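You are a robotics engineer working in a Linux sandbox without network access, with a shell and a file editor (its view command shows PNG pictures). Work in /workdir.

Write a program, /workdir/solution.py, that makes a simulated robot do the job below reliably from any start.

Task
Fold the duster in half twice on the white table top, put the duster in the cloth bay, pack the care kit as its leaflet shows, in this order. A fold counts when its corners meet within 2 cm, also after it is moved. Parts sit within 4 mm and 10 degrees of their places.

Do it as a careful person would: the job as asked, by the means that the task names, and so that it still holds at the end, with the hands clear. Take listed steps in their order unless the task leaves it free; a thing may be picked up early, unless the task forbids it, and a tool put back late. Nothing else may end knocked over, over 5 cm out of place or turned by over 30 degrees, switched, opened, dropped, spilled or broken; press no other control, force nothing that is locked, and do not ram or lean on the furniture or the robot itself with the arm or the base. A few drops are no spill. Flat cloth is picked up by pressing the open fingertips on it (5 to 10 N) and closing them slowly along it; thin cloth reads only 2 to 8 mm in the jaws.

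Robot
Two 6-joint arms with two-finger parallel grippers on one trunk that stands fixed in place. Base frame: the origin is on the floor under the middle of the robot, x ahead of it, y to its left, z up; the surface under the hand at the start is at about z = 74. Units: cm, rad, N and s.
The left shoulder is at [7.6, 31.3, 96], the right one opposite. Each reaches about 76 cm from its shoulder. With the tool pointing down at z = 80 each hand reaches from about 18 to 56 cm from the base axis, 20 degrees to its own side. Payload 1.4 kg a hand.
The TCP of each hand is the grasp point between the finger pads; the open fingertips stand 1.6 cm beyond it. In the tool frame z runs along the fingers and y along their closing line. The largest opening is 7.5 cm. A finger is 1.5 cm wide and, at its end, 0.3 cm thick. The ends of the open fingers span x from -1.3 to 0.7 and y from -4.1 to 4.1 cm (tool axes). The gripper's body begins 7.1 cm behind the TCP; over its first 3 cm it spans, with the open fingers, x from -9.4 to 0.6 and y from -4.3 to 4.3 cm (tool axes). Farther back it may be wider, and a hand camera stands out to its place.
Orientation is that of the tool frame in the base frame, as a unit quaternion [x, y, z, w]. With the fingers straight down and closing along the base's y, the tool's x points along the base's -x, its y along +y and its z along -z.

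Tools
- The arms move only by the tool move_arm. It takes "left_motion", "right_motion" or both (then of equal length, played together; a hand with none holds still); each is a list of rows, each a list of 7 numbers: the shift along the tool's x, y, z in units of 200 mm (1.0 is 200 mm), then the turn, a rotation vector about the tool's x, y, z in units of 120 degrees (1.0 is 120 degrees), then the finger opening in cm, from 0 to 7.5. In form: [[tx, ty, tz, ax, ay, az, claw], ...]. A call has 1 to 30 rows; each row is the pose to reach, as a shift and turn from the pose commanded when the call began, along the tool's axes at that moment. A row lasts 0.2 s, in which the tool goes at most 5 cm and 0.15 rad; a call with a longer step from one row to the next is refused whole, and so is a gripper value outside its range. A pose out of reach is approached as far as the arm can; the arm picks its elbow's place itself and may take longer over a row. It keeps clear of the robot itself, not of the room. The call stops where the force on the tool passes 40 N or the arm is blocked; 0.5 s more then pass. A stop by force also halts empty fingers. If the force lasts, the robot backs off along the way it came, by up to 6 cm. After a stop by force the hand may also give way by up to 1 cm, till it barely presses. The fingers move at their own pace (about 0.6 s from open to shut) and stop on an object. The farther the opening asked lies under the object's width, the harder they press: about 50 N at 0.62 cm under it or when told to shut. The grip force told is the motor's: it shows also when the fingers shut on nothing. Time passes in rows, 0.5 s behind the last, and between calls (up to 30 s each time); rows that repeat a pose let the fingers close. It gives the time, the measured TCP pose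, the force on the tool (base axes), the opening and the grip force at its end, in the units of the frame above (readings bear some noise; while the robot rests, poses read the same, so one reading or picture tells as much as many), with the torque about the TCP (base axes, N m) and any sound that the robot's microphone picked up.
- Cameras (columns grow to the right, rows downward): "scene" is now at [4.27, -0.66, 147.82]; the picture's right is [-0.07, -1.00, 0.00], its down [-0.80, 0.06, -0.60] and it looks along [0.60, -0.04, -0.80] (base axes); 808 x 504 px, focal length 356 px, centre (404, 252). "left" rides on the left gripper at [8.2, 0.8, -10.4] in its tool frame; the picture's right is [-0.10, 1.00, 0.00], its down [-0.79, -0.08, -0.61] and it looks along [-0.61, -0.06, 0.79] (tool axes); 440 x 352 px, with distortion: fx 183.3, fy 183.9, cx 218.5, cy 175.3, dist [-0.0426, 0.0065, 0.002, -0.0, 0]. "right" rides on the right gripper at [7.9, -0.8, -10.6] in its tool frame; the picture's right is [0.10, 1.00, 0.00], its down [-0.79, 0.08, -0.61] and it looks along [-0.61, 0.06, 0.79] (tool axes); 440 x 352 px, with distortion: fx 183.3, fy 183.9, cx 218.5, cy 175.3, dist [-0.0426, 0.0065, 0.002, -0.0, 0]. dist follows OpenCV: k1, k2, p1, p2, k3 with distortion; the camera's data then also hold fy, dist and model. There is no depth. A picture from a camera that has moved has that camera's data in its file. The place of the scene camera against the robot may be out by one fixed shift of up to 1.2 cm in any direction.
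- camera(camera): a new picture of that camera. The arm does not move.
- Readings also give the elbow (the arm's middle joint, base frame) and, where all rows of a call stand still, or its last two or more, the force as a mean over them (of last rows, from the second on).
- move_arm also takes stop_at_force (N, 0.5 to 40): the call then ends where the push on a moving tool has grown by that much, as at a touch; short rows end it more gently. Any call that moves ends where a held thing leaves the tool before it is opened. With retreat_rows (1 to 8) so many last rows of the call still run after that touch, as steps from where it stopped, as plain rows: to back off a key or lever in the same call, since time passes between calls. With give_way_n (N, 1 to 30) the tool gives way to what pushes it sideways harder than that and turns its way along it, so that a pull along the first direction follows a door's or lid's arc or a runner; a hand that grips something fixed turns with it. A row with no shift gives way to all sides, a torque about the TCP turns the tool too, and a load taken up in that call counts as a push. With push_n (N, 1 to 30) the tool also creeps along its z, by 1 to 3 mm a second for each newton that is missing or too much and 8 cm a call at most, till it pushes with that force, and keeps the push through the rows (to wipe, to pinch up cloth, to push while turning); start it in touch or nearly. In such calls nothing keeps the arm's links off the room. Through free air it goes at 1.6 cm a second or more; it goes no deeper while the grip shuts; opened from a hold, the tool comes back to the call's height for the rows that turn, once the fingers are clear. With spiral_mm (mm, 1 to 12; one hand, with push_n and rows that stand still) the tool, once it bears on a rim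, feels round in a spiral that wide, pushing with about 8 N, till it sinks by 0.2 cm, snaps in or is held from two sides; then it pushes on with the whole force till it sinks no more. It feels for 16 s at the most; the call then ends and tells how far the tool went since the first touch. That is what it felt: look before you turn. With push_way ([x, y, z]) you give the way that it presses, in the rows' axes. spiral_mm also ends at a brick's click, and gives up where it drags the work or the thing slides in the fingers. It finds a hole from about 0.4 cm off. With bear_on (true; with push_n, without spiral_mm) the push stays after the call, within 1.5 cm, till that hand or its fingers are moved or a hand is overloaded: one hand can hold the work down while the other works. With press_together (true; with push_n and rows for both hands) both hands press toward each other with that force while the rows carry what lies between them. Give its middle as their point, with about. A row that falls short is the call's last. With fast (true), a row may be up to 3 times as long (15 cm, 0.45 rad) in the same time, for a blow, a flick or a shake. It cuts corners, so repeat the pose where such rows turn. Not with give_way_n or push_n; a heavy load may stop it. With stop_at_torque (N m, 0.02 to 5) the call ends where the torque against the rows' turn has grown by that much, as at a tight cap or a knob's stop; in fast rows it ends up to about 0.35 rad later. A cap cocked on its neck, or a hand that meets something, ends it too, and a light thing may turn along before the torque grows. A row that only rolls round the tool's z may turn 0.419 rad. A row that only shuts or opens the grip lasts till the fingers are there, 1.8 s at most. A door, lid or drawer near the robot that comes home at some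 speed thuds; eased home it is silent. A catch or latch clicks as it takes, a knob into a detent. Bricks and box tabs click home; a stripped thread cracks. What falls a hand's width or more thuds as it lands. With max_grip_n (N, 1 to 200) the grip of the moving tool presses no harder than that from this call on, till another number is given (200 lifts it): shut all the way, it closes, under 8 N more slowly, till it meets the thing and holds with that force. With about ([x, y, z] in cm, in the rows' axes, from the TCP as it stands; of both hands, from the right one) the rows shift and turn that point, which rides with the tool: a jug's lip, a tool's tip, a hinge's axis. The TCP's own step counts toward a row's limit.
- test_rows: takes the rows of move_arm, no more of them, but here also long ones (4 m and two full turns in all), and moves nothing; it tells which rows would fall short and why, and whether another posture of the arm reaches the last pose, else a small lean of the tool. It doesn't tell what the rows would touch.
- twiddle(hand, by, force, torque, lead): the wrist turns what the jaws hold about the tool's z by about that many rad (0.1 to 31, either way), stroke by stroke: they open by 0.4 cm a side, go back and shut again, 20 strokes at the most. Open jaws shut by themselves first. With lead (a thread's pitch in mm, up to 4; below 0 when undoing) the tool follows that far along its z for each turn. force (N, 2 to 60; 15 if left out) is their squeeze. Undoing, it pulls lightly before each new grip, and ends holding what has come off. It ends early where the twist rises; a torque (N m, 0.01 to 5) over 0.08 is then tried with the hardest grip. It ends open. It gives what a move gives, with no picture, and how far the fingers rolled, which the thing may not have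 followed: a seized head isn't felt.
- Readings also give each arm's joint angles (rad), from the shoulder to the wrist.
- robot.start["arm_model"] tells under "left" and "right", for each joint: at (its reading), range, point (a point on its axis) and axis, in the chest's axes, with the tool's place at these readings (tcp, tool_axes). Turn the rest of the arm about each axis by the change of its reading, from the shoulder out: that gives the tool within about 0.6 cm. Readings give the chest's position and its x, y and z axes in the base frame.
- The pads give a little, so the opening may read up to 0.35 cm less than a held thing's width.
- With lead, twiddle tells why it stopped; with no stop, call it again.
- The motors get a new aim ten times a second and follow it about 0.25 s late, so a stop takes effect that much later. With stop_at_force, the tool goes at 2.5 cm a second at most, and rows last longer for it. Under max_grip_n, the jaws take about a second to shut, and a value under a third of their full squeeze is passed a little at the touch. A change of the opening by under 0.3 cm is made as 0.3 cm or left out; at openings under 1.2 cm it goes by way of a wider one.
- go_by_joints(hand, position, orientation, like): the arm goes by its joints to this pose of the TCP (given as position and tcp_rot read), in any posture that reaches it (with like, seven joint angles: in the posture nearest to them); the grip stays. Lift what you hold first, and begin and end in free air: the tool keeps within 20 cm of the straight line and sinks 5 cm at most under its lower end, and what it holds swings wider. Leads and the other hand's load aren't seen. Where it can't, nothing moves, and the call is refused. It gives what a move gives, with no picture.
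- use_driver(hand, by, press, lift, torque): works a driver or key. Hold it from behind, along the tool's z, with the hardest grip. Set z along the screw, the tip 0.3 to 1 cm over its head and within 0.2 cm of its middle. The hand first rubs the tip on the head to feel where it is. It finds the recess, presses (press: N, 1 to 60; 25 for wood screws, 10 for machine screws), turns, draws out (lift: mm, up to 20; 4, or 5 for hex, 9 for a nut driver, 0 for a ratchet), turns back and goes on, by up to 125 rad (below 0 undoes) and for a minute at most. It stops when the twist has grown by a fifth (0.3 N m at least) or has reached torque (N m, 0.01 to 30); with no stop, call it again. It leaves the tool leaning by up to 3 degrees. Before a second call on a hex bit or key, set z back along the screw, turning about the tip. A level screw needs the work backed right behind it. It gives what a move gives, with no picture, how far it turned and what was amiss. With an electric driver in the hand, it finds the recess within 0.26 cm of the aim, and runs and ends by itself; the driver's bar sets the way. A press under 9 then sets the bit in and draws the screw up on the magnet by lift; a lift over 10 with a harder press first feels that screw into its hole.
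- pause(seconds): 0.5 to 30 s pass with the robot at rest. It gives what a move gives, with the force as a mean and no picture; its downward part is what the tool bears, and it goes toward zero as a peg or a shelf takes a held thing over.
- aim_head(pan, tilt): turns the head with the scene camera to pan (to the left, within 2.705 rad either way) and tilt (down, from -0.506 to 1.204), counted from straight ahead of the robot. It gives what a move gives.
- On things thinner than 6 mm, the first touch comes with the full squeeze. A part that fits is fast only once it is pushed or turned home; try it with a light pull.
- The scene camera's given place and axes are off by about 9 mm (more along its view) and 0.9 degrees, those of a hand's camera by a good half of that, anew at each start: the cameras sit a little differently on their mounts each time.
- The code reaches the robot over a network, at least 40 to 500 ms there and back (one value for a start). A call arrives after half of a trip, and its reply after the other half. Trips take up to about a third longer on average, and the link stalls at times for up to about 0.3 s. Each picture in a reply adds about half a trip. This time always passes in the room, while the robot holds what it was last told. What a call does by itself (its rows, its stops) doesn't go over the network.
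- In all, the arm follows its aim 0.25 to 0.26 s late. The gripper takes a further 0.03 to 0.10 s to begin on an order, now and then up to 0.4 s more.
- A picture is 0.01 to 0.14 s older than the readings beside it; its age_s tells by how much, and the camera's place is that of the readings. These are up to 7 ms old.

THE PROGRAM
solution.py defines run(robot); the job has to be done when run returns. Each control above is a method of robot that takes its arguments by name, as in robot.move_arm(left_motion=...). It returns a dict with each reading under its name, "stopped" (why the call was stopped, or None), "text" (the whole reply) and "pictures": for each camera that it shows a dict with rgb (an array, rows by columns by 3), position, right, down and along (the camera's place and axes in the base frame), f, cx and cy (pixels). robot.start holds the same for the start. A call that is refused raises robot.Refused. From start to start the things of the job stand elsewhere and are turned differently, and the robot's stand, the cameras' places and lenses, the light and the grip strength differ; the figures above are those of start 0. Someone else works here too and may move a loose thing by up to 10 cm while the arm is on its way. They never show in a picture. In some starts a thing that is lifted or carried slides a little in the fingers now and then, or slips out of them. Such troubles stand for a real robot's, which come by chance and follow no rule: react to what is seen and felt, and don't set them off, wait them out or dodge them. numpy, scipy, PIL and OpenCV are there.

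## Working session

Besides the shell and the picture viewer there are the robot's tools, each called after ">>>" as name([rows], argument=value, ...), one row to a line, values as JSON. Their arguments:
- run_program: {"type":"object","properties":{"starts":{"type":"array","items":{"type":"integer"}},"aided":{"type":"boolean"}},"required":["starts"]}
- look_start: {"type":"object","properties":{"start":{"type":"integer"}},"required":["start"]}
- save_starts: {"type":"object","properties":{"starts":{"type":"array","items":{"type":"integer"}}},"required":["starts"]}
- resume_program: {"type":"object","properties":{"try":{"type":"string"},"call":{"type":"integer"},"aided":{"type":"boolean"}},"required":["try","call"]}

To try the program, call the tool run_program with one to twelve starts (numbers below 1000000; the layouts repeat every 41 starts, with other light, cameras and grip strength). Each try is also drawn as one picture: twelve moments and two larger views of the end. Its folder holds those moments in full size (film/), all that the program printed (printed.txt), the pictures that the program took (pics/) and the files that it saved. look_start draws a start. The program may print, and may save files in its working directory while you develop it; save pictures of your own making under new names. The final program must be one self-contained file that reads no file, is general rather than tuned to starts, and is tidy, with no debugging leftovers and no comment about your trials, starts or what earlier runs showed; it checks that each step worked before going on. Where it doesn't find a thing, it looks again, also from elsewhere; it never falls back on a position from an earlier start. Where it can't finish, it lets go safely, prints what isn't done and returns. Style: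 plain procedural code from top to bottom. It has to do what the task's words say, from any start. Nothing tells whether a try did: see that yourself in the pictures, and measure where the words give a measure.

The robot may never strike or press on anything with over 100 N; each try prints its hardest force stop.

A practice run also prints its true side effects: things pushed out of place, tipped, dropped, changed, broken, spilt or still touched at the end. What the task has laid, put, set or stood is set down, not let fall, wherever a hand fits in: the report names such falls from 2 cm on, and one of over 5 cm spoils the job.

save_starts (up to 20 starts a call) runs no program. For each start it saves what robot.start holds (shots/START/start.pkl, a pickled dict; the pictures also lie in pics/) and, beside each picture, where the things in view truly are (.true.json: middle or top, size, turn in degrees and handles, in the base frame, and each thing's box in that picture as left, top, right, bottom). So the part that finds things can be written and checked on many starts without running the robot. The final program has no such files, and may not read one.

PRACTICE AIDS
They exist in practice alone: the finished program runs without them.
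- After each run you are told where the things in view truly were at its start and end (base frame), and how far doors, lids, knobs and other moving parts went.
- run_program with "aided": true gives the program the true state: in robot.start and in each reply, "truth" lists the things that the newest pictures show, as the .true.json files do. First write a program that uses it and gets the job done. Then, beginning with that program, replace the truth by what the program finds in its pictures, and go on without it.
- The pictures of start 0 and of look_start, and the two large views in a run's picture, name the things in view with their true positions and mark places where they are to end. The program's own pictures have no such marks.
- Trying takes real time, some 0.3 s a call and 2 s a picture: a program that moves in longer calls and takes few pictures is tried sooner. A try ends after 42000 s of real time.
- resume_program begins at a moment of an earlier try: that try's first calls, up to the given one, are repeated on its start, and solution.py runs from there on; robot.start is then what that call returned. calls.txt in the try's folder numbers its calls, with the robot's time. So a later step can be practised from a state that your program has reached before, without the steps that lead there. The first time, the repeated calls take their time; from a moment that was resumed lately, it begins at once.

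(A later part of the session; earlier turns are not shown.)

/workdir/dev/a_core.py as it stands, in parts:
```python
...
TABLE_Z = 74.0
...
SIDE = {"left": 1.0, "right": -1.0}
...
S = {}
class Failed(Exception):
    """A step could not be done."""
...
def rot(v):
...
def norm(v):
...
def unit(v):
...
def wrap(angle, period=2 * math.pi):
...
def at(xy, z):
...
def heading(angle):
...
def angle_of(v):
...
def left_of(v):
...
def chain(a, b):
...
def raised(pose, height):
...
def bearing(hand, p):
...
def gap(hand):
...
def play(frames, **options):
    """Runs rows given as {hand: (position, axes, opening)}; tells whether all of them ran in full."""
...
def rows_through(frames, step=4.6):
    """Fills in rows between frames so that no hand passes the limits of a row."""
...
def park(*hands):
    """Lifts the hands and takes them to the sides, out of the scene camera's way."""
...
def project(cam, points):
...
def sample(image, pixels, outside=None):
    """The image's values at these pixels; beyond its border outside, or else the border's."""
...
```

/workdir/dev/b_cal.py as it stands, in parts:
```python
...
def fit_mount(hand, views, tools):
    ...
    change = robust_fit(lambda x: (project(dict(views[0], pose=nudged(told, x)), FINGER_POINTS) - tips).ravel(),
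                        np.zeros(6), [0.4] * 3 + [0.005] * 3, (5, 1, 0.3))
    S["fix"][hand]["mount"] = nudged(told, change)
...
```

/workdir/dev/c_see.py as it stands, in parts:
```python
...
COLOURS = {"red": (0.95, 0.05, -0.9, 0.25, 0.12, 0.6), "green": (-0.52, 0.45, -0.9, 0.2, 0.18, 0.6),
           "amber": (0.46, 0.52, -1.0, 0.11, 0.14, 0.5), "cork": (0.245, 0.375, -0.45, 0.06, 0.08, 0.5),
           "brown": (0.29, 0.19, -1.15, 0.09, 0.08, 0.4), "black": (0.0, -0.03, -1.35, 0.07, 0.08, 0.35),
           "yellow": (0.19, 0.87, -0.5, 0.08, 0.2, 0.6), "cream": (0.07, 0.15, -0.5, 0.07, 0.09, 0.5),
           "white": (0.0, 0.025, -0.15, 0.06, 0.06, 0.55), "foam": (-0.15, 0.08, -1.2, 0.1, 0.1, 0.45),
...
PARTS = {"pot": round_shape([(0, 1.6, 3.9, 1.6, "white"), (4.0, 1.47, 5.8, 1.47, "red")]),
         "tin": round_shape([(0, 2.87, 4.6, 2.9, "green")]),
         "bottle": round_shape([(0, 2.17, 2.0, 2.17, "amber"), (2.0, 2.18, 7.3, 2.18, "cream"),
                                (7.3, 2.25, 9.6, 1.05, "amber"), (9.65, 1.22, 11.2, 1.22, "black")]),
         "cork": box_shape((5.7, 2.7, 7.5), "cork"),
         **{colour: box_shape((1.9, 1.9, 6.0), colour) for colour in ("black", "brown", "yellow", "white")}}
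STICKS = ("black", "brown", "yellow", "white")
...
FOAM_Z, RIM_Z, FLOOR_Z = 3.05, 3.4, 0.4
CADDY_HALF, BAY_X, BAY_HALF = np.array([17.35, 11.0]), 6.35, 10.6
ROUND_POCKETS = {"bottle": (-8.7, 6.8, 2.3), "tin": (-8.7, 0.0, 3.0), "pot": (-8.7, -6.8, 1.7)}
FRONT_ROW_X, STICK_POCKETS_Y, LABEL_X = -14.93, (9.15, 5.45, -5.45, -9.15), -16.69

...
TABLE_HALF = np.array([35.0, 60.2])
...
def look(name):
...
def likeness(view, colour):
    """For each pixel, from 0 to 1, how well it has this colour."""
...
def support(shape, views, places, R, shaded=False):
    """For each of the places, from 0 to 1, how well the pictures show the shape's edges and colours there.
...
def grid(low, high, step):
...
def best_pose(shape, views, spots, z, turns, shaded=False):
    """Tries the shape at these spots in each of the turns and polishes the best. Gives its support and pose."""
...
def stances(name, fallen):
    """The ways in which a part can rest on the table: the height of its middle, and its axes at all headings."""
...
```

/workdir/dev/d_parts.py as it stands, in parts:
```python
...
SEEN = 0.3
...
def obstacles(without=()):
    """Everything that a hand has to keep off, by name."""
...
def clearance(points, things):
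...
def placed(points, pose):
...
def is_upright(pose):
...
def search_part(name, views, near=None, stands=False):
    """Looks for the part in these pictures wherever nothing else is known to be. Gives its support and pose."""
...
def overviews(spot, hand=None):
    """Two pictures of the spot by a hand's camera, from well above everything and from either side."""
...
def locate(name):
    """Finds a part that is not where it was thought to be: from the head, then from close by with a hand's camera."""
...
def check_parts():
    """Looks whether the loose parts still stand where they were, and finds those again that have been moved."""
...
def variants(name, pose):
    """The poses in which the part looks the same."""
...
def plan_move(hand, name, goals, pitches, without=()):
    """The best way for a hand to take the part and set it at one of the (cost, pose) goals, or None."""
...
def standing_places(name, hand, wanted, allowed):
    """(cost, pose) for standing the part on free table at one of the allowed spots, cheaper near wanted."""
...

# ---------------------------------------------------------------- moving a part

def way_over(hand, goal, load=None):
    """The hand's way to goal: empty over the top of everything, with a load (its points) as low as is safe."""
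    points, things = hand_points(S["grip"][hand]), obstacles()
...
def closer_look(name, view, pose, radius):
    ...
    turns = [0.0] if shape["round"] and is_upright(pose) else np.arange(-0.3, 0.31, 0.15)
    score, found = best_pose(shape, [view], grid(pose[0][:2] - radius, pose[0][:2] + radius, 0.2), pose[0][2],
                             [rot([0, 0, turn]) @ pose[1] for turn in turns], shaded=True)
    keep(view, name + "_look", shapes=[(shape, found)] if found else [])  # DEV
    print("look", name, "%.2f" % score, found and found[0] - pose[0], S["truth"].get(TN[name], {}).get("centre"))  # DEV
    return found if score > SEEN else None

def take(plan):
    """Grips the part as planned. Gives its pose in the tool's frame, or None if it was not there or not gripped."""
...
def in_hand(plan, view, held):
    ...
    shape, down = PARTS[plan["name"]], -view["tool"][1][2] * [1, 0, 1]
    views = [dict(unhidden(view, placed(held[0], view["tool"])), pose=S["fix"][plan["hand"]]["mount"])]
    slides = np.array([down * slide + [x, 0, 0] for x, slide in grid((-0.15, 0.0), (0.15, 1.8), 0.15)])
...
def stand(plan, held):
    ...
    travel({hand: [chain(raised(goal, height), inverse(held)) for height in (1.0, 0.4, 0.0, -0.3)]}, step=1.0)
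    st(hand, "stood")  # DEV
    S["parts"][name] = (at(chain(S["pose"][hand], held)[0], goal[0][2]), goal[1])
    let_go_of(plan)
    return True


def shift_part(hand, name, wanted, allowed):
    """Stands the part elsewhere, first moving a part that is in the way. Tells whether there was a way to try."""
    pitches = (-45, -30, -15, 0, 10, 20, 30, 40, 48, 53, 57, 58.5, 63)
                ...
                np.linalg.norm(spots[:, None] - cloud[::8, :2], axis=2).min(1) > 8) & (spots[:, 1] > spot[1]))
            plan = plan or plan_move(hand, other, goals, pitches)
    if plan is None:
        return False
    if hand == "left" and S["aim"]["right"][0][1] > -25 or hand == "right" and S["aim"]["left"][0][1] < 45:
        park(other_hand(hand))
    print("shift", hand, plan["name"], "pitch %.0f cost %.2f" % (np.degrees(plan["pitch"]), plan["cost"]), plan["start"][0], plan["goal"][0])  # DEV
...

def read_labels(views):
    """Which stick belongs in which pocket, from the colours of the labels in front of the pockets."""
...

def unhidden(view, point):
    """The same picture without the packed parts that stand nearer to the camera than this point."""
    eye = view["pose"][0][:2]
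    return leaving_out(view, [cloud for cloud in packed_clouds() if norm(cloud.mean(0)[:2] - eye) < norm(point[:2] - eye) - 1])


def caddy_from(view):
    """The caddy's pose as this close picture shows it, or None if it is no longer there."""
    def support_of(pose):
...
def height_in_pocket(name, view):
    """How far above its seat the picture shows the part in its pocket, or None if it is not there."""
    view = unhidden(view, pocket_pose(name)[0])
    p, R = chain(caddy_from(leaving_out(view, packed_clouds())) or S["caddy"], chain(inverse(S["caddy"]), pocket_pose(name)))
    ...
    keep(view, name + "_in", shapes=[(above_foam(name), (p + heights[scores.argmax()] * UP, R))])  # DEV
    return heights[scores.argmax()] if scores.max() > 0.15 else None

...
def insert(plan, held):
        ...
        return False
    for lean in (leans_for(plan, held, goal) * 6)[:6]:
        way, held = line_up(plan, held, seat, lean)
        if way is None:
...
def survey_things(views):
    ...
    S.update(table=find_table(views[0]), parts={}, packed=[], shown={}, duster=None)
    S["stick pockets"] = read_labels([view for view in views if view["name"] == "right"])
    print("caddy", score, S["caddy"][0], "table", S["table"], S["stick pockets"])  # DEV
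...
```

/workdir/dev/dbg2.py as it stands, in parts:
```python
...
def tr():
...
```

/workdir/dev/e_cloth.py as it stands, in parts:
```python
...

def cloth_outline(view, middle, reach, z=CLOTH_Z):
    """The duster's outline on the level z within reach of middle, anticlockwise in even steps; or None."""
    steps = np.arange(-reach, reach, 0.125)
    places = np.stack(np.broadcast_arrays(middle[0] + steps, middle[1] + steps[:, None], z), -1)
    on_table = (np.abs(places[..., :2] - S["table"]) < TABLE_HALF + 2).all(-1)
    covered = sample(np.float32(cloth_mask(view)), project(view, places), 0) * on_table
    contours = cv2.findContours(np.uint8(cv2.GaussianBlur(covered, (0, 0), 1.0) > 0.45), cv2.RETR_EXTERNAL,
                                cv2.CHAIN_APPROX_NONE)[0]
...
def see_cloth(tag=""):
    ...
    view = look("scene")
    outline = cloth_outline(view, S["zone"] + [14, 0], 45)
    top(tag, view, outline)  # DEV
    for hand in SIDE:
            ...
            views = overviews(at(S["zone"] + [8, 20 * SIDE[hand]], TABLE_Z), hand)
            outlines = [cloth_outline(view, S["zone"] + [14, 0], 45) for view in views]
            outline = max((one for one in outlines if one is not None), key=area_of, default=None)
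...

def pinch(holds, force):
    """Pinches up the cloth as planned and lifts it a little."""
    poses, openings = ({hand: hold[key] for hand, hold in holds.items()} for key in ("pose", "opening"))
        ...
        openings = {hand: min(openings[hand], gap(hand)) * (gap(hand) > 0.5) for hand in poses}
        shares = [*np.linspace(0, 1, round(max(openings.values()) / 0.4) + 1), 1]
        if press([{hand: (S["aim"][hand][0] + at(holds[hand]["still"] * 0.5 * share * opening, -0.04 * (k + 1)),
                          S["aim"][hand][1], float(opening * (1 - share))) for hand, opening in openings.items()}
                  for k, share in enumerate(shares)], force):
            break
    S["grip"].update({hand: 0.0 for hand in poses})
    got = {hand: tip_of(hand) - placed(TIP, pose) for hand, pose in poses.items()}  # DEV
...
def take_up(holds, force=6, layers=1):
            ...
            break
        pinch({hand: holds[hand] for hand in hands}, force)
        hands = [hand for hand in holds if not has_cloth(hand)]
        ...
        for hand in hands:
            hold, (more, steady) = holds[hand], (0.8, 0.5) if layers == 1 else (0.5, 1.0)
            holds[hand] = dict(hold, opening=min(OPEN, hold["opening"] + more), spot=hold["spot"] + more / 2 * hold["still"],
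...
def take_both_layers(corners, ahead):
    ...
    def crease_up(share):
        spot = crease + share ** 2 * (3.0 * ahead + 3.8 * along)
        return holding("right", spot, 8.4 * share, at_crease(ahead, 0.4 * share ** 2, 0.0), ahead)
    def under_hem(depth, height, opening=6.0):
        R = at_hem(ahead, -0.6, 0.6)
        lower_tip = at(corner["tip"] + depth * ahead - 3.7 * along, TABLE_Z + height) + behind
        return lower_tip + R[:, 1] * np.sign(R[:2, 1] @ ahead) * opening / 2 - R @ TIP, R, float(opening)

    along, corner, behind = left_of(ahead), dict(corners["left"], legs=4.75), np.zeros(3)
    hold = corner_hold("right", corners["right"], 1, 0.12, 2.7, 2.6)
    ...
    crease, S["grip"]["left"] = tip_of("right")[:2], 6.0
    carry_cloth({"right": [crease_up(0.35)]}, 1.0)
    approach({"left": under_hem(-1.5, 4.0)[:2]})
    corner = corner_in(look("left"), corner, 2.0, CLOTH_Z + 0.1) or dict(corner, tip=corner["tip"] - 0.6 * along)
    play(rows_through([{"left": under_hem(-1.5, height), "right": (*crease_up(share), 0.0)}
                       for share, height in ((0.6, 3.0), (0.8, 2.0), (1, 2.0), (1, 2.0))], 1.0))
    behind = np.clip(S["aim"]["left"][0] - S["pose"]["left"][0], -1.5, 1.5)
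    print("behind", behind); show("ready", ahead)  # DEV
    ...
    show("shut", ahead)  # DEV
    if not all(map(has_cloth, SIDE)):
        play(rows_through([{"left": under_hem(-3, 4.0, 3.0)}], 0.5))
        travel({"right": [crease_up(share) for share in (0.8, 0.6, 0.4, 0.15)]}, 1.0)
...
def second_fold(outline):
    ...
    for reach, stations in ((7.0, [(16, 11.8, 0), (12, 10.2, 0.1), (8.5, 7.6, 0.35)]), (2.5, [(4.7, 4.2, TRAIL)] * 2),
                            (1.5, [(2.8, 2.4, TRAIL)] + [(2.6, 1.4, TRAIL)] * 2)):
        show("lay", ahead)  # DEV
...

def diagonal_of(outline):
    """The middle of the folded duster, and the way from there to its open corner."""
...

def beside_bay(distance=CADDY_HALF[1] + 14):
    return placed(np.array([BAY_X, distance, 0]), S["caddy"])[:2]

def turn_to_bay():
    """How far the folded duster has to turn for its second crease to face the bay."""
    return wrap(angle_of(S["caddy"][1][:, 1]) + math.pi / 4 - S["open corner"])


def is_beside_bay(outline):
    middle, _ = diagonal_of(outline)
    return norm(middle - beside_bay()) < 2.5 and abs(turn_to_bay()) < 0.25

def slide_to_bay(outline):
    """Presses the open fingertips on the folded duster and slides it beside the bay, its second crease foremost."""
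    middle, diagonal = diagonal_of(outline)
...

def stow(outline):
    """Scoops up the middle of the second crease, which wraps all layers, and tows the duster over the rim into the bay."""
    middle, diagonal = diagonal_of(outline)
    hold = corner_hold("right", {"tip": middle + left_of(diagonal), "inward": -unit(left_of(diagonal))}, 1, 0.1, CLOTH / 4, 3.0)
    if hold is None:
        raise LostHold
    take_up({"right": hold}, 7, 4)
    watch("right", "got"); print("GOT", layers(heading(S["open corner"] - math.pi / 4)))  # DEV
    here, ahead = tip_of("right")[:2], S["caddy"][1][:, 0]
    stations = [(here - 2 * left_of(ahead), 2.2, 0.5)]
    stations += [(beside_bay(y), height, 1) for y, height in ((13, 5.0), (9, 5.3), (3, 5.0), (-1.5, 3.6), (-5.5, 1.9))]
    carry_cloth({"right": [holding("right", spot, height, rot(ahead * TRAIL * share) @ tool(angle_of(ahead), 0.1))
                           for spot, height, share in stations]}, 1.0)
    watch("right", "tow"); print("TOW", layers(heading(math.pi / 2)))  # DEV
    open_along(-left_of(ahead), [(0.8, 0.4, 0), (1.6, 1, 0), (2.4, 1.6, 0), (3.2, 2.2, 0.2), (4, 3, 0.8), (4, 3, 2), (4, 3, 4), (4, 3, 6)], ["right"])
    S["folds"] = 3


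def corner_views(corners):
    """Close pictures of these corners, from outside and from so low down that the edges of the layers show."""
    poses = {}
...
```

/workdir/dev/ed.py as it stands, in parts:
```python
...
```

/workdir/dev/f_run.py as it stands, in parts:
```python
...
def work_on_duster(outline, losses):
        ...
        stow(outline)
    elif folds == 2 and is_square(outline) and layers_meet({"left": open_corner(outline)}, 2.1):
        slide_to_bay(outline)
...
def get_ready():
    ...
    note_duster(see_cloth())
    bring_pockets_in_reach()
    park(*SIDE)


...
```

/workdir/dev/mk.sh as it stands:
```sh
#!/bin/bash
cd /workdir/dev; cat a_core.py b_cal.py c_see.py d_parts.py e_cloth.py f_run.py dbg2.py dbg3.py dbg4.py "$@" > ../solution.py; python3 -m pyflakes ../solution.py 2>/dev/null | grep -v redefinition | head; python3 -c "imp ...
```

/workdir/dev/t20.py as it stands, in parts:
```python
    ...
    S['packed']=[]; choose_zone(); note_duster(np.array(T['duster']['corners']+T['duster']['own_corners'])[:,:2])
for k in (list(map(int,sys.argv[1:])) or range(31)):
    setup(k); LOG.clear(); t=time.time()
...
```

```bash
cd /workdir/dev && cp d_parts.py d_parts_v18.py && cat > /tmp/e.py <<'E'
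from ed import *
sub('b_cal.py','''                        np.zeros(6), [0.4] * 3 + [0.005] * 3, (5, 1, 0.3))''','''                        np.zeros(6), [12.0] * 3 + [0.15] * 3, (10, 10))''')
sub('c_see.py','"amber": (0.46, 0.52, -1.0, 0.11, 0.14, 0.5)','"amber": (0.46, 0.58, -1.0, 0.11, 0.23, 0.5)')
sub('c_see.py','"cream": (0.07, 0.15, -0.5, 0.07, 0.09, 0.5)','"cream": (0.055, 0.13, -0.35, 0.07, 0.09, 0.6)')
sub('c_see.py','(9.15, 5.45, -5.45, -9.15)','(-9.15, -5.45, 5.45, 9.15)')
f='d_parts.py'
func(f,'read_labels','''
def read_labels():
    """Which stick belongs in which pocket: the leaflet's order, unless the labels in front of the pockets differ."""
    spots = placed(np.array([[LABEL_X, y, FOAM_Z] for y in STICK_POCKETS_Y]), S["caddy"])
    votes = 0.2 * np.eye(4)
    for view in overviews(spots.mean(0), "right"):
        pixels = project(view, spots)
        votes += [sample(likeness(view, stick), pixels) * sample(view["free"], pixels, 0) for stick in STICKS]
    print("labels", votes.ravel())  # DEV
    S["stick pockets"] = {STICKS[i]: STICK_POCKETS_Y[j] for i, j in zip(*linear_sum_assignment(-votes))}
''')
sub(f,'''    S["stick pockets"] = read_labels([view for view in views if view["name"] == "right"])''','''    S["stick pockets"] = dict(zip(STICKS, STICK_POCKETS_Y))''')
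sub('f_run.py','''    bring_pockets_in_reach()
''','''    bring_pockets_in_reach()
    read_labels()
''')
func(f,'unhidden','''
def unhidden(view, point):
    """The same picture without the parts that stand nearer to the camera than this point."""
    eye = view["pose"][0][:2]
    loose = [placed(PARTS[name]["edges"][0], pose) for name, pose in S["parts"].items() if name not in S["packed"]]
    return leaving_out(view, [cloud for cloud in packed_clouds() + loose
                              if norm(cloud.mean(0)[:2] - eye) < norm(point[:2] - eye) - 1])
''')
sub(f,'''    score, found = best_pose(shape, [view], grid(pose[0][:2] - radius, pose[0][:2] + radius, 0.2), pose[0][2],
                             [rot([0, 0, turn]) @ pose[1] for turn in turns], shaded=True)''','''    spots, turns = grid(pose[0][:2] - radius, pose[0][:2] + radius, 0.2), [rot([0, 0, turn]) @ pose[1] for turn in turns]
    score, found = best_pose(shape, [unhidden(view, name, pose[0])], spots, pose[0][2], turns, shaded=True)''')
sub(f,'def unhidden(view, point):','def unhidden(view, name, point):')
sub(f,'"""The same picture without the parts that stand nearer to the camera than this point."""','"""The same picture without the other parts that stand nearer to the camera than this one, which is at point."""')
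sub(f,'''    loose = [placed(PARTS[name]["edges"][0], pose) for name, pose in S["parts"].items() if name not in S["packed"]]''','''    loose = [placed(PARTS[other]["edges"][0], pose) for other, pose in S["parts"].items()
             if other not in (name, *S["packed"])]''')
sub(f,'unhidden(view, placed(held[0], view["tool"]))','unhidden(view, plan["name"], placed(held[0], view["tool"]))')
sub(f,'unhidden(view, pocket_pose(name)[0])','unhidden(view, name, pocket_pose(name)[0])')
sub(f,'''    return found if score > SEEN else None''','''    return found if score > SEEN else pose if score > 0.15 and radius < 1 else None''')
sub(f,'''    st(hand, "stood")  # DEV
''','''    st(hand, "stood")  # DEV
    if chain(S["pose"][hand], held)[0][2] > goal[0][2] + 1.8:
        return False
''')
sub(f,'''    return heights[scores.argmax()] if scores.max() > 0.15 else None''','''    beside = p + [at(shift, FOAM_Z - FLOOR_Z) for shift in grid((-1.8, -1.8), (1.8, 1.8), 0.15)]
    on_foam = support(PARTS[name], [view], beside, R, shaded=True).max()
    print("   on foam %.2f" % on_foam)  # DEV
    return heights[scores.argmax()] if scores.max() > max(0.15, on_foam - 0.1) else None''')
sub(f,'''    for lean in (leans_for(plan, held, goal) * 6)[:6]:
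        way, held = line_up(plan, held, seat, lean)''','''    for lean, shift in zip(6 * leans_for(plan, held, goal), [(0, 0), (0, 0), (-0.3, 0), (0.3, 0), (0, -0.3), (0, 0.3)]):
        way, held = line_up(plan, held, (seat[0] + at(shift, 0), seat[1]), lean)''')
func(f,'pack','''
def is_seated(name):
    """Looks whether the part sits all the way down in its pocket, and notes where it is."""
    heights = [height_in_pocket(name, look("right"))]
    if heights[0] is None or heights[0] > 0.65:
        heights += [height_in_pocket(name, view) for view in overviews(pocket_pose(name)[0], "right")]
    heights = [height for height in heights if height is not None]
    if not heights:
        locate(name)
        return False
    height = np.median(heights)
    S["parts"][name] = raised(pocket_pose(name), height * (height > 0.65))
    return height <= 0.65


def pack(name):
    """Gets the part into its pocket; the left hand first passes it over where the right one cannot reach it."""
    relay, stuck = np.array([max(30.0, S["table"][0] - 27), -8.0]), 0
    for _ in range(10):
        park("left")
        if S["aim"]["right"][0][1] > S["caddy"][0][1] + 12:
            park("right")
        check_parts()
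        if name not in S["parts"]:
            locate(name)
        plan = plan_move("right", name, pocket_goals(name), POCKET_PITCHES)
        if plan is None:
            hands = ("left", "right") if S["parts"][name][0][1] > 3 else ("right", "left")
            if not any(shift_part(hand, name, relay - [0, 8 * (hand == "right")], handy) for hand in hands):
                stuck += 1
                if stuck > 1:
                    raise Failed("no hand can take it where it is")
                locate(name)
            continue
        print("insert", name, "pitch %.0f cost %.2f" % (np.degrees(plan["pitch"]), plan["cost"]), plan["start"][0], np.degrees(angle_of(-chain(plan["goal"], plan["grasp"])[1][:, 0])).round(), plan["goal"][0][2] - pocket_pose(name)[0][2])  # DEV
        held = take(plan)
        if insert(plan, held) if held else norm((plan["start"][0] - pocket_pose(name)[0])[:2]) < 1:
            if is_seated(name):
                S["packed"].append(name)
                return
        elif held and holds(plan):
            put_back(plan, held)
            locate_caddy()
        else:
            locate(name)
    raise Failed("it is not in its pocket")
''')
f='e_cloth.py'
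sub(f,'''def pinch(holds, force):
    """Pinches up the cloth as planned and lifts it a little."""''','''def pinch(holds, force, lead):
    """Pinches up the cloth as planned and lifts it a little. The soft arms are told to go inwards by lead beforehand."""''')
sub(f,'''        shares = [*np.linspace(0, 1, round(max(openings.values()) / 0.4) + 1), 1]
        if press([{hand: (S["aim"][hand][0] + at(holds[hand]["still"] * 0.5 * share * opening, -0.04 * (k + 1)),
                          S["aim"][hand][1], float(opening * (1 - share))) for hand, opening in openings.items()}
                  for k, share in enumerate(shares)], force):
            break
''','''        shares = [0] * (lead > 0) + [*np.linspace(0, 1, round(max(openings.values()) / 0.4) + 1), 1]
        if press([{hand: (S["aim"][hand][0] + at(holds[hand]["still"] * (lead + share * opening / 2), -0.04 * (k + 1)),
                          S["aim"][hand][1], float(opening * (1 - share))) for hand, opening in openings.items()}
                  for k, share in enumerate(shares)], force):
            break
        lead = 0.0
''')
sub(f,'pinch({hand: holds[hand] for hand in hands}, force)','pinch({hand: holds[hand] for hand in hands}, force, 0.5 * (layers == 2))')
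sub(f,'(0.8, 0.5) if layers == 1 else (0.5, 1.0)','(0.8, 0.5) if layers == 1 else (0.1 * layers, 1.0)')
sub(f,'3.0 * ahead + 3.8 * along','3.0 * ahead + 3.0 * along')
sub(f,'''        lower_tip = at(corner["tip"] + depth * ahead - 3.7 * along, TABLE_Z + height) + behind''','''        lower_tip = at(corner + depth * ahead - 3.7 * along, TABLE_Z + height) + behind''')
sub(f,'''left_of(ahead), dict(corners["left"], legs=4.75), np.zeros(3)''','''left_of(ahead), corners["left"]["tip"], np.zeros(3)''')
sub(f,'''    carry_cloth({"right": [crease_up(0.35)]}, 1.0)
    approach({"left": under_hem(-1.5, 4.0)[:2]})
    corner = corner_in(look("left"), corner, 2.0, CLOTH_Z + 0.1) or dict(corner, tip=corner["tip"] - 0.6 * along)
    play(rows_through([{"left": under_hem(-1.5, height), "right": (*crease_up(share), 0.0)}
                       for share, height in ((0.6, 3.0), (0.8, 2.0), (1, 2.0), (1, 2.0))], 1.0))
''','''    carry_cloth({"right": [crease_up(share) for share in (0.35, 0.6, 0.8, 1, 1)]}, 1.0)
    outline = see_cloth("tent")
    corner = max(outline[np.linalg.norm(outline - corner, axis=1) < 5], default=corner,
                 key=lambda point: point @ (0.38 * along - 0.92 * ahead)) - 0.55 * ahead
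    print("TENT", (corner - corners["left"]["tip"]) @ np.array([ahead, along]).T, tr() and sorted([((np.array(c[:2]) + gauge() - corner) @ np.array([ahead, along]).T).round(1).tolist() for c in tr()[0]], key=norm)[:2])  # DEV
    p, R, _ = under_hem(-1.5, 4.0)
    approach({"left": (p + at(5 * along, 0), R)})
    play(rows_through([{"left": under_hem(-1.5, height)} for height in (3.5, 2.0, 2.0, 2.0)], 1.0))
''')
sub(f,'''    if not all(map(has_cloth, SIDE)):
        play(rows_through([{"left": under_hem(-3''','''    if not all(map(has_cloth, SIDE)) or gap("left") > 0.3:
        play(rows_through([{"left": under_hem(-3''')
sub(f,'(1.5, [(2.8, 2.4, TRAIL)] + [(2.6, 1.4, TRAIL)] * 2)','(1.5, [(2.4, 2.4, TRAIL)] + [(2.2, 1.4, TRAIL)] * 2)')
func(f,'beside_bay','''
def from_bay(x, y):
    return placed(np.array([BAY_X + x, y, 0]), S["caddy"])[:2]


def beside_bay():
    """Where the middle of the folded duster lies before it is towed into the bay."""
    return np.maximum(from_bay(-14, 24.5), [27.0, -math.inf])
''')
func(f,'turn_to_bay','''
def turn_to_bay():
    """How far the folded duster has to turn for the corner where its creases meet to point at the bay."""
    return wrap(angle_of(S["caddy"][1][:, 0]) + 2.21 - S["open corner"])
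''')
sub(f,'norm(middle - beside_bay()) < 2.5 and abs(turn_to_bay()) < 0.25','norm(middle - beside_bay()) < 4.5 and abs(turn_to_bay()) < 0.4')
sub(f,'slides it beside the bay, its second crease foremost."""','slides it beside the bay."""')
func(f,'stow','''
def stow(outline):
    """Scoops up the corner where both creases meet, which holds all layers alike, and tows the duster into the bay."""
    middle, diagonal = diagonal_of(outline)
    inward, depth = unit(diagonal), 5.0
    hold = hold_at("right", middle - diagonal + inward * (depth - OUTSIDE) / 2,
                   angle_of(inward) - math.pi / 2 + np.array([0, 0.2, -0.2, -0.4]), 0.1, depth + OUTSIDE,
                   {"tip": middle - diagonal, "inward": inward}, inward)
    if hold is None:
        raise LostHold
    R, turn = take_up({"right": hold}, 8, 4)["right"]["pose"][1], turn_to_bay() + 0.1
    watch("right", "got"); print("GOT", layers(heading(S["open corner"] - math.pi / 4)))  # DEV
    way = [holding("right", tip_of("right")[:2] - 2 * inward, 3.0, R)]
    way += [holding("right", from_bay(x, y), height, rot([0, 0, turn]) @ R) for x, y, height in TOWING]
    carry_cloth({"right": way}, 1.3)
    S.update({"folds": 3, "open corner": S["open corner"] + turn})
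    watch("right", "tow"); print("TOW", layers(heading(S["open corner"] - math.pi / 4)))  # DEV
    steps = [(opening, opening, 0) for opening in (0.6, 1.2, 1.8, 2.4, 3, 3)] + [(3, 3, up) for up in (1.5, 3, 5, 7)]
    open_along(-heading(S["open corner"]), steps, ["right"])
''')
sub(f,'''def diagonal_of(outline):''','''# The way of the fingers that tow the duster over the rim: x and y from the middle of the bay, and the height.
TOWING = [(-9.2, 14.5, 6), (-7.6, 10.7, 7), (-5.6, 6.9, 6.5), (-1.8, 1.1, 5.2), (0.6, -2, 3.4), (3.6, -5.2, 1.6)]


def diagonal_of(outline):''')
sub(f,'''    outline = cloth_outline(view, S["zone"] + [14, 0], 45)
''','''    outline = cloth_outline(view, S["table"] + [-5, 0], 50)
''')
sub(f,'cloth_outline(view, S["zone"] + [14, 0], 45) for','cloth_outline(view, S["table"] + [-5, 0], 50) for')
sub('f_run.py','open_corner(outline)}, 2.1)','open_corner(outline)}, 2.75)')
E
PYTHONPATH=. python3 /tmp/e.py && ./mk.sh l2.py && cat > t25.py <<'E'
exec(open('/workdir/dev/p8.py').read())
keep=lambda *a,**k:None
for run in sorted(glob.glob('/workdir/runs/184*')):
    run=run.split('/')[-1]
    f=sorted(glob.glob(f'/workdir/runs/{run}/state_*.pkl'))
    if not f: continue
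    S.update(pickle.load(open(f[0],'rb')))
    fs=[g for g in sorted(glob.glob(f'/workdir/runs/{run}/pics/0[0-9][0-9]_*.png')) if int(g.split('/')[-1][:3])>0 and 'right' not in g][:9]
    views=[pic(run,int(g.split('/')[-1][:3])) for g in fs]
    old=[l.split() for l in open(f'/workdir/runs/{run}/log.txt') if 'search bottle' in l][0]
    S['parts']={}; S['truth']={}
    print(run,' '.join(old[4:]),end=' -> '); search_part('bottle',views,stands=True)
E
python3 t25.py; cat dbg2.py | sed -n 5,14p; sed -n 20,30p dbg3.py
```

```text
184_start0 0.56 [46.4 33.8 79.6] [46.2, 33.6, 79.6] -> search bottle 9 0.62 [46.4 33.8 79.6] None
184_start12 0.63 [62.1 29.5 79.6] [61.1, 29.4, 79.6] -> search bottle 9 0.66 [62.1 29.5 79.6] None
184_start15 0.66 [67.9 21.2 79.6] [67.1, 21.2, 79.6] -> search bottle 9 0.66 [67.9 21.2 79.6] None
184_start19 0.71 [28.1 8.3 79.6] [29.2, 7.9, 79.6] -> search bottle 9 0.71 [28.1  8.2 79.6] None
184_start2 0.71 [54.6 32.3 79.6] [54.6, 32.1, 79.6] -> search bottle 9 0.71 [54.6 32.3 79.6] None
184_start22 0.67 [30.7 25.4 79.6] [30.3, 25.2, 79.6] -> search bottle 9 0.68 [30.7 25.4 79.6] None
184_start28 0.66 [64.8 29.5 79.6] [64.6, 29.5, 79.6] -> search bottle 9 0.66 [64.8 29.5 79.6] None
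184_start4 0.63 [32. -2.8 79.6] [32.6, -2.7, 79.6] -> search bottle 9 0.65 [32.  -2.8 79.6] None
184_start6 0.77 [48.8 46.2 79.6] [48.4, 45.8, 79.6] -> search bottle 9 0.77 [48.8 46.2 79.6] None
184_start8 0.68 [38.4 16. 79.6] [38.6, 16.2, 79.6] -> search bottle 9 0.73 [38.4 16.  79.6] None
def print(*a):
    builtins.print('%6.1f'%S.get('last',{}).get('time',0),*a,file=_LOGF); _LOGF.flush()
np.set_printoptions(suppress=True,precision=2,linewidth=200)
d=math.radians
_N=[0]
TN={'pot':'touch up pot','tin':'green beeswax tin','bottle':'worktop oil bottle','cork':'cork block',**{c:c+' filler stick' for c in ("black", "brown", "yellow", "white")}}
def tr():
    t=S.get('truth',{}).get('duster')
    return t and (t['own_corners'],t['lies_open'],t['top_z'])
def keep(cam,tag,pts=(),shapes=(),k=1):
def gauge():
    t=S['truth'].get('care kit caddy')
    if t and 'gauge' not in S: S['gauge']=S['caddy'][0][:2]-t['centre'][:2]
    return S.get('gauge',np.zeros(2))
def dists():
    if not tr(): return
    C=np.array(tr()[0]); return [round(norm(C[i]-C[j]),1) for i,j in((0,1),(1,2),(2,3),(3,0),(0,2),(1,3))]
def near_corner(p):
    if not tr(): return
    E=np.array(tr()[0])[:,:2]+gauge()-p; i=int(np.linalg.norm(E,axis=1).argmin()); return i,E[i].round(1)
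def resume(robot,run,tag):
```

```bash
cd /workdir/dev && grep -n "cloth_outline" *.py | grep -v "_v[0-9]" | cut -c1-140; cat > /tmp/e.py <<'E'
from ed import *
f='e_cloth.py'
sub(f,'''def cloth_outline(view, middle, reach, z=CLOTH_Z):
    """The duster's outline on the level z within reach of middle, anticlockwise in even steps; or None."""
    steps = np.arange(-reach, reach, 0.125)
    places = np.stack(np.broadcast_arrays(middle[0] + steps, middle[1] + steps[:, None], z), -1)
    on_table = (np.abs(places[..., :2] - S["table"]) < TABLE_HALF + 2).all(-1)
    covered = sample(np.float32(cloth_mask(view)), project(view, places), 0) * on_table
''','''def cloth_outline(view):
    """The duster's outline on the table, anticlockwise in even steps; or None."""
    x, y = (middle + np.arange(-half, half, 0.125) for middle, half in zip(S["table"], TABLE_HALF + 2))
    places = np.stack(np.broadcast_arrays(x, y[:, None], CLOTH_Z), -1)
    covered = sample(np.float32(cloth_mask(view)), project(view, places), 0)
''')
sub(f,'cloth_outline(view, S["table"] + [-5, 0], 50)','cloth_outline(view)',0)
E
PYTHONPATH=. python3 /tmp/e.py; python3 t24.py | grep -v "^  "; cat > t26.py <<'E'
"""planner test: one part lying somewhere"""
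src=open('t20.py').read(); exec(src[:src.index('for k in (list')])
is_seated=lambda n:(S['parts'].update({n:pocket_pose(n)}),True)[1]
ok=0;N=0
for seed in range(int(sys.argv[1]),int(sys.argv[2])):
    rng=np.random.default_rng(seed); k=int(rng.integers(31)); setup(k); LOG.clear()
    if len(S['parts'])<8: continue
    shifts=[(0,0),(1.5,0),(3,0)]+[(3,-a) for a in (2.5,5,7.5,10,12.5)]
    sh=next((s for s in shifts if pockets_in_reach(np.array(s)-[0.7,0])),None)
    if sh: S['caddy']=(S['caddy'][0]+at(sh,0),S['caddy'][1])
    clear_zone(); S['duster']=None
    i=int(rng.integers(8)); n=list(PARTS)[i]
    for m in list(PARTS)[:i]: S['parts'][m]=pocket_pose(m); S['packed'].append(m)
    a=S['parts'][n][0][:2]; b=np.array([max(30.0, S["table"][0] - 27), -8.0]); c=pocket_pose(n)[0][:2]
    half,turns=stances(n,True)[int(rng.integers(2)) if n=='cork' else 0]
    while 1:
        t=rng.uniform(0,2); p=(a+(b-a)*t if t<1 else b+(c-b)*(t-1))+rng.normal(0,4,2)
        pose=(at(p,74+half),rot([0,0,rng.uniform(0,7)])@turns[0])
        if clearance(placed(PARTS[n]['edges'][0],pose),obstacles((n,'plate')))>0.2 and p[0]>S['table'][0]-34: break
    S['parts'][n]=pose; LOG.clear(); N+=1
    try: pack(n); ok+=1; res='ok'
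    except Failed: res='BAD'
    builtins.print(seed,S['table'],n,p,round(math.degrees(angle_of(pose[1][:,2]))),res,[' '.join(l.split()[1:5]) for l in LOG if l.startswith(('shift','insert'))],flush=True)
builtins.print(ok,N)
E
(python3 t26.py 0 25 > /tmp/a.txt & python3 t26.py 25 50 > /tmp/b.txt; wait); cat /tmp/a.txt /tmp/b.txt | cut -c1-170
```

```text
cl1.py:10:def cloth_outline(cam, z, near, radius):
cl1.py:33:    outline = cloth_outline(cam, TABLE_Z + 0.2, S["zone"]["middle"], 25)
cl1.py:83:        outline = cloth_outline(cam, z + 0.2, place, 7)
cl2.py:10:def cloth_outline(cam, z, near, radius):
cl2.py:33:    outline = cloth_outline(cam, TABLE_Z + 0.2, S["zone"]["middle"], 25)
cl2.py:85:        outline = cloth_outline(cam, z + 0.2, place, 7)
e5.py:27:        o=cloth_outline(picture('right'),74.2,g,8)-S['shift']['right']; g=farthest(o[np.linalg.norm(o-g,axis=1)<6],out)
e_cloth.py:21:def cloth_outline(view, middle, reach, z=CLOTH_Z):
e_cloth.py:46:    outline = cloth_outline(view, S["table"] + [-5, 0], 50)
e_cloth.py:51:            outlines = [cloth_outline(view, S["table"] + [-5, 0], 50) for view in views]
e_cloth_old.py:18:def cloth_outline(view, middle, reach, z=CLOTH_Z):
e_cloth_old.py:43:    outline = cloth_outline(view, S["zone"] + [14, 0], 45)
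e_cloth_old.py:48:            outlines = [cloth_outline(view, S["zone"] + [14, 0], 45) for view in views]
e_cloth_old.py:167:        outline = cloth_outline(view, tip, 9)
g5.py:15:    view = look(hand); seen = cloth_outline(view, spot, 9, CLOTH_Z + 0.3)
h0.py:46:        view = look(hand); seen = cloth_outline(view, spots[hand], 9, CLOTH_Z + 0.15)
h0.py:69:            view = look(hand); seen = cloth_outline(view, corners[hand], 9, CLOTH_Z + 0.1)
h0.py:114:    view = look(hand); seen = cloth_outline(view, spot, 9, CLOTH_Z + 0.4)
p11.py:16:    m=cv2.erode(cloth_mask(v),np.ones((3,3))); o=cloth_outline(v,S['table']-[8,0],25)
0.5961289496286165 [ 21.26 -12.89  76.25] [-0.95 -0.32  0.  ]
[0.57] [0.59]
[0.46] [0.66]
[0.52] [0.67]
[0.38] [0.64]
[0.45] [0.63]
0 [56.  3.] brown [32.8 12.2] -34 ok ['left brown pitch 58', 'brown pitch 5 cost']
1 [51. -2.] black [27.9  2.9] -140 ok ['left black pitch 48', 'black pitch 0 cost']
2 [ 46. -12.] bottle [30.6 -1.6] -119 ok ['right bottle pitch -45', 'bottle pitch 0 cost']
3 [ 46. -12.] pot [44.8 15.5] 38 BAD []
4 [56. -7.] white [36.6 -5.9] -116 ok ['right white pitch -45', 'white pitch 15 cost']
5 [61.  3.] yellow [ 32.5 -16.2] 22 BAD []
6 [56. -7.] black [32.3 16.4] 21 ok ['left black pitch 58', 'black pitch 0 cost']
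7 [51.  3.] brown [31.4 -3.9] 102 ok ['right brown pitch 58', 'brown pitch 5 cost']
8 [56. -7.] bottle [25.6  6.7] 43 ok ['left bottle pitch 48', 'bottle pitch 0 cost']
9 [56. -7.] yellow [30.   9.3] -73 ok ['left yellow pitch 58', 'yellow pitch 0 cost']
10 [ 51. -12.] white [26.  16.5] -154 ok ['left white pitch 48', 'white pitch 0 cost']
11 [ 51. -17.] tin [ 34.9 -10. ] 59 ok ['left tin pitch 40', 'tin pitch 0 cost']
12 [66. -2.] bottle [49. 10.] -1 BAD []
13 [61. -2.] yellow [41.4 -4.9] -152 ok ['right yellow pitch -45', 'yellow pitch 0 cost']
14 [ 51. -17.] yellow [27.9 -7.5] -103 ok ['right yellow pitch -45', 'yellow pitch 5 cost']
15 [51. -2.] brown [40.1 22.7] -177 ok ['left brown pitch -45', 'brown pitch 5 cost']
16 [51. -2.] black [35.2  4.3] -111 ok ['left black pitch 58', 'black pitch 0 cost']
17 [56. -7.] yellow [26.1 15.4] 86 ok ['left yellow pitch 48', 'yellow pitch 0 cost']
18 [61. -2.] cork [34.2 18.7] -134 ok ['left cork pitch 40', 'cork pitch 20 cost']
19 [66. -2.] cork [35.8 11.9] -72 ok ['left cork pitch 58', 'cork pitch 20 cost']
20 [61. -2.] bottle [39.5 -3.3] 164 ok ['right bottle pitch -45', 'bottle pitch 0 cost']
21 [ 51. -17.] yellow [21.4 -8.9] -107 BAD []
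22 [61.  3.] bottle [42.3 24.4] -176 ok ['left bottle pitch -45', 'bottle pitch 0 cost']
23 [56. -7.] brown [31.8 -7.1] 26 ok ['right brown pitch 63', 'brown pitch 5 cost']
24 [ 56. -12.] bottle [26. -0.] -134 BAD []
20 25
25 [56. -7.] tin [41.9 18.9] 1 BAD []
26 [56.  3.] cork [64.6 38.8] 130 ok ['left cork pitch 58', 'cork pitch 0 cost']
27 [56. -2.] brown [35.2  6.8] 13 ok ['left brown pitch 58', 'brown pitch 5 cost']
28 [61.  3.] yellow [42.   2.7] -146 ok ['right yellow pitch -45', 'yellow pitch 0 cost']
29 [51. -2.] pot [29.3 -9.1] 52 ok ['right pot pitch 57', 'pot pitch 0 cost']
30 [ 51. -12.] tin [29.5 -2.3] -46 ok ['right tin pitch 40', 'tin pitch 0 cost']
31 [61.  3.] white [49.9 25.3] -88 ok ['left white pitch 58', 'white pitch -8 cost']
32 [61. -2.] tin [34.7 -9.2] -85 ok ['right tin pitch 53', 'tin pitch 0 cost']
33 [61. -2.] cork [ 36.1 -14.2] -153 ok ['right cork pitch -45', 'cork pitch 20 cost']
34 [56. -7.] pot [29.1 14.4] 155 BAD []
35 [ 51. -12.] bottle [34.8 -1.2] 39 ok ['left bottle pitch 48', 'bottle pitch 0 cost']
36 [ 56. -12.] tin [33.6  0.7] -86 ok ['right tin pitch -45', 'tin pitch 0 cost']
37 [ 51. -17.] brown [ 22.5 -20.5] 128 ok ['right brown pitch 48', 'brown pitch 5 cost']
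38 [46. -7.] cork [ 26.7 -25.2] 16 ok ['right cork pitch 53', 'cork pitch 0 cost']
39 [ 56. -17.] black [ 30.6 -15.5] -128 ok ['right black pitch 58', 'black pitch 0 cost']
40 [61.  3.] brown [28.9 44.6] -49 ok ['left brown pitch 48', 'brown pitch 5 cost']
41 [61.  3.] white [ 33.5 -12.6] -19 ok ['right white pitch 63', 'white pitch -8 cost']
42 [61. -7.] yellow [41.6 -0.6] 38 ok ['right yellow pitch -45', 'yellow pitch 0 cost']
43 [56. -7.] brown [32.2 22.6] -125 ok ['left brown pitch 58', 'brown pitch 5 cost']
44 [61.  3.] pot [37.9 26.7] 65 ok ['left pot pitch 48', 'pot pitch 0 cost']
45 [51. -2.] black [30.2 -6.7] -155 ok ['right black pitch 63', 'black pitch 0 cost']
46 [56. -7.] white [30.1 33.4] 15 ok ['left white pitch 58', 'white pitch 15 cost']
47 [ 51. -12.] brown [41.9  2.5] -154 ok ['right brown pitch -45', 'brown pitch 5 cost']
48 [ 51. -17.] cork [35.4 -8.5] -14 ok ['right cork pitch 57', 'cork pitch 0 cost']
49 [56. -7.] bottle [ 31.8 -18.7] -97 ok ['right bottle pitch 58', 'bottle pitch 0 cost']
23 25
```

```bash
cd /workdir/dev && cat > /tmp/e.py <<'E'
from ed import *
f='d_parts.py'
sub(f,'''

# ---------------------------------------------------------------- moving a part
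''','''

def lying_places(name, hand):
    """(cost, pose) for laying a fallen part down with its top towards the hand's column, ready to be stood up."""
    p, R = S["parts"][name]
    places = standing_places(name, hand, np.array([36.0, 6 * SIDE[hand]]), lambda spots: spots[:, 0] > 30)[:80:5]
    return [(cost, pose) for cost, (spot, _) in places for pose in variants(
        name, (at(spot, p[2]), rot([0, 0, bearing(hand, spot) + math.pi - angle_of(R[:, 2])]) @ R))]


# ---------------------------------------------------------------- moving a part
''')
sub(f,'''            plan = plan or plan_move(hand, other, goals, pitches)
    if plan is None:
''','''            plan = plan or plan_move(hand, other, goals, pitches)
    if plan is None and may_lie and not is_upright(S["parts"][name]):
        plan = plan_move(hand, name, lying_places(name, hand), (-60, -75, -90, -105, -120))
    if plan is None:
''')
sub(f,'''def shift_part(hand, name, wanted, allowed):
    """Stands the part elsewhere, first moving a part that is in the way. Tells whether there was a way to try."""''','''def shift_part(hand, name, wanted, allowed, may_lie=False):
    """Stands the part elsewhere, first moving a part that is in the way or turning it as it lies. Tells whether there
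    was a way to try."""''')
sub(f,'relay - [0, 8 * (hand == "right")], handy) for','relay - [0, 8 * (hand == "right")], handy, stuck > 0) for')
sub(f,'if stuck > 1:','if stuck > 2:')
E
PYTHONPATH=. python3 /tmp/e.py; for s in 3 5 12 21 24 25 34; do python3 t26.py $s $((s+1)) | head -1 | cut -c1-250; done; W=1900 python3 sel.py 'T' 190 184_start10
```

```text
3 [ 46. -12.] pot [44.8 15.5] 38 ok ['left pot pitch -105', 'left pot pitch -45', 'pot pitch 0 cost']
5 [61.  3.] yellow [ 32.5 -16.2] 22 BAD []
12 [66. -2.] bottle [49. 10.] -1 BAD []
21 [ 51. -17.] yellow [21.4 -8.9] -107 BAD []
24 [ 56. -12.] bottle [26. -0.] -134 ok ['right bottle pitch -90', 'right bottle pitch -45', 'bottle pitch 0 cost']
25 [56. -7.] tin [41.9 18.9] 1 BAD []
34 [56. -7.] pot [29.1 14.4] 155 ok ['left pot pitch -90', 'left pot pitch -45', 'pot pitch 0 cost']
```

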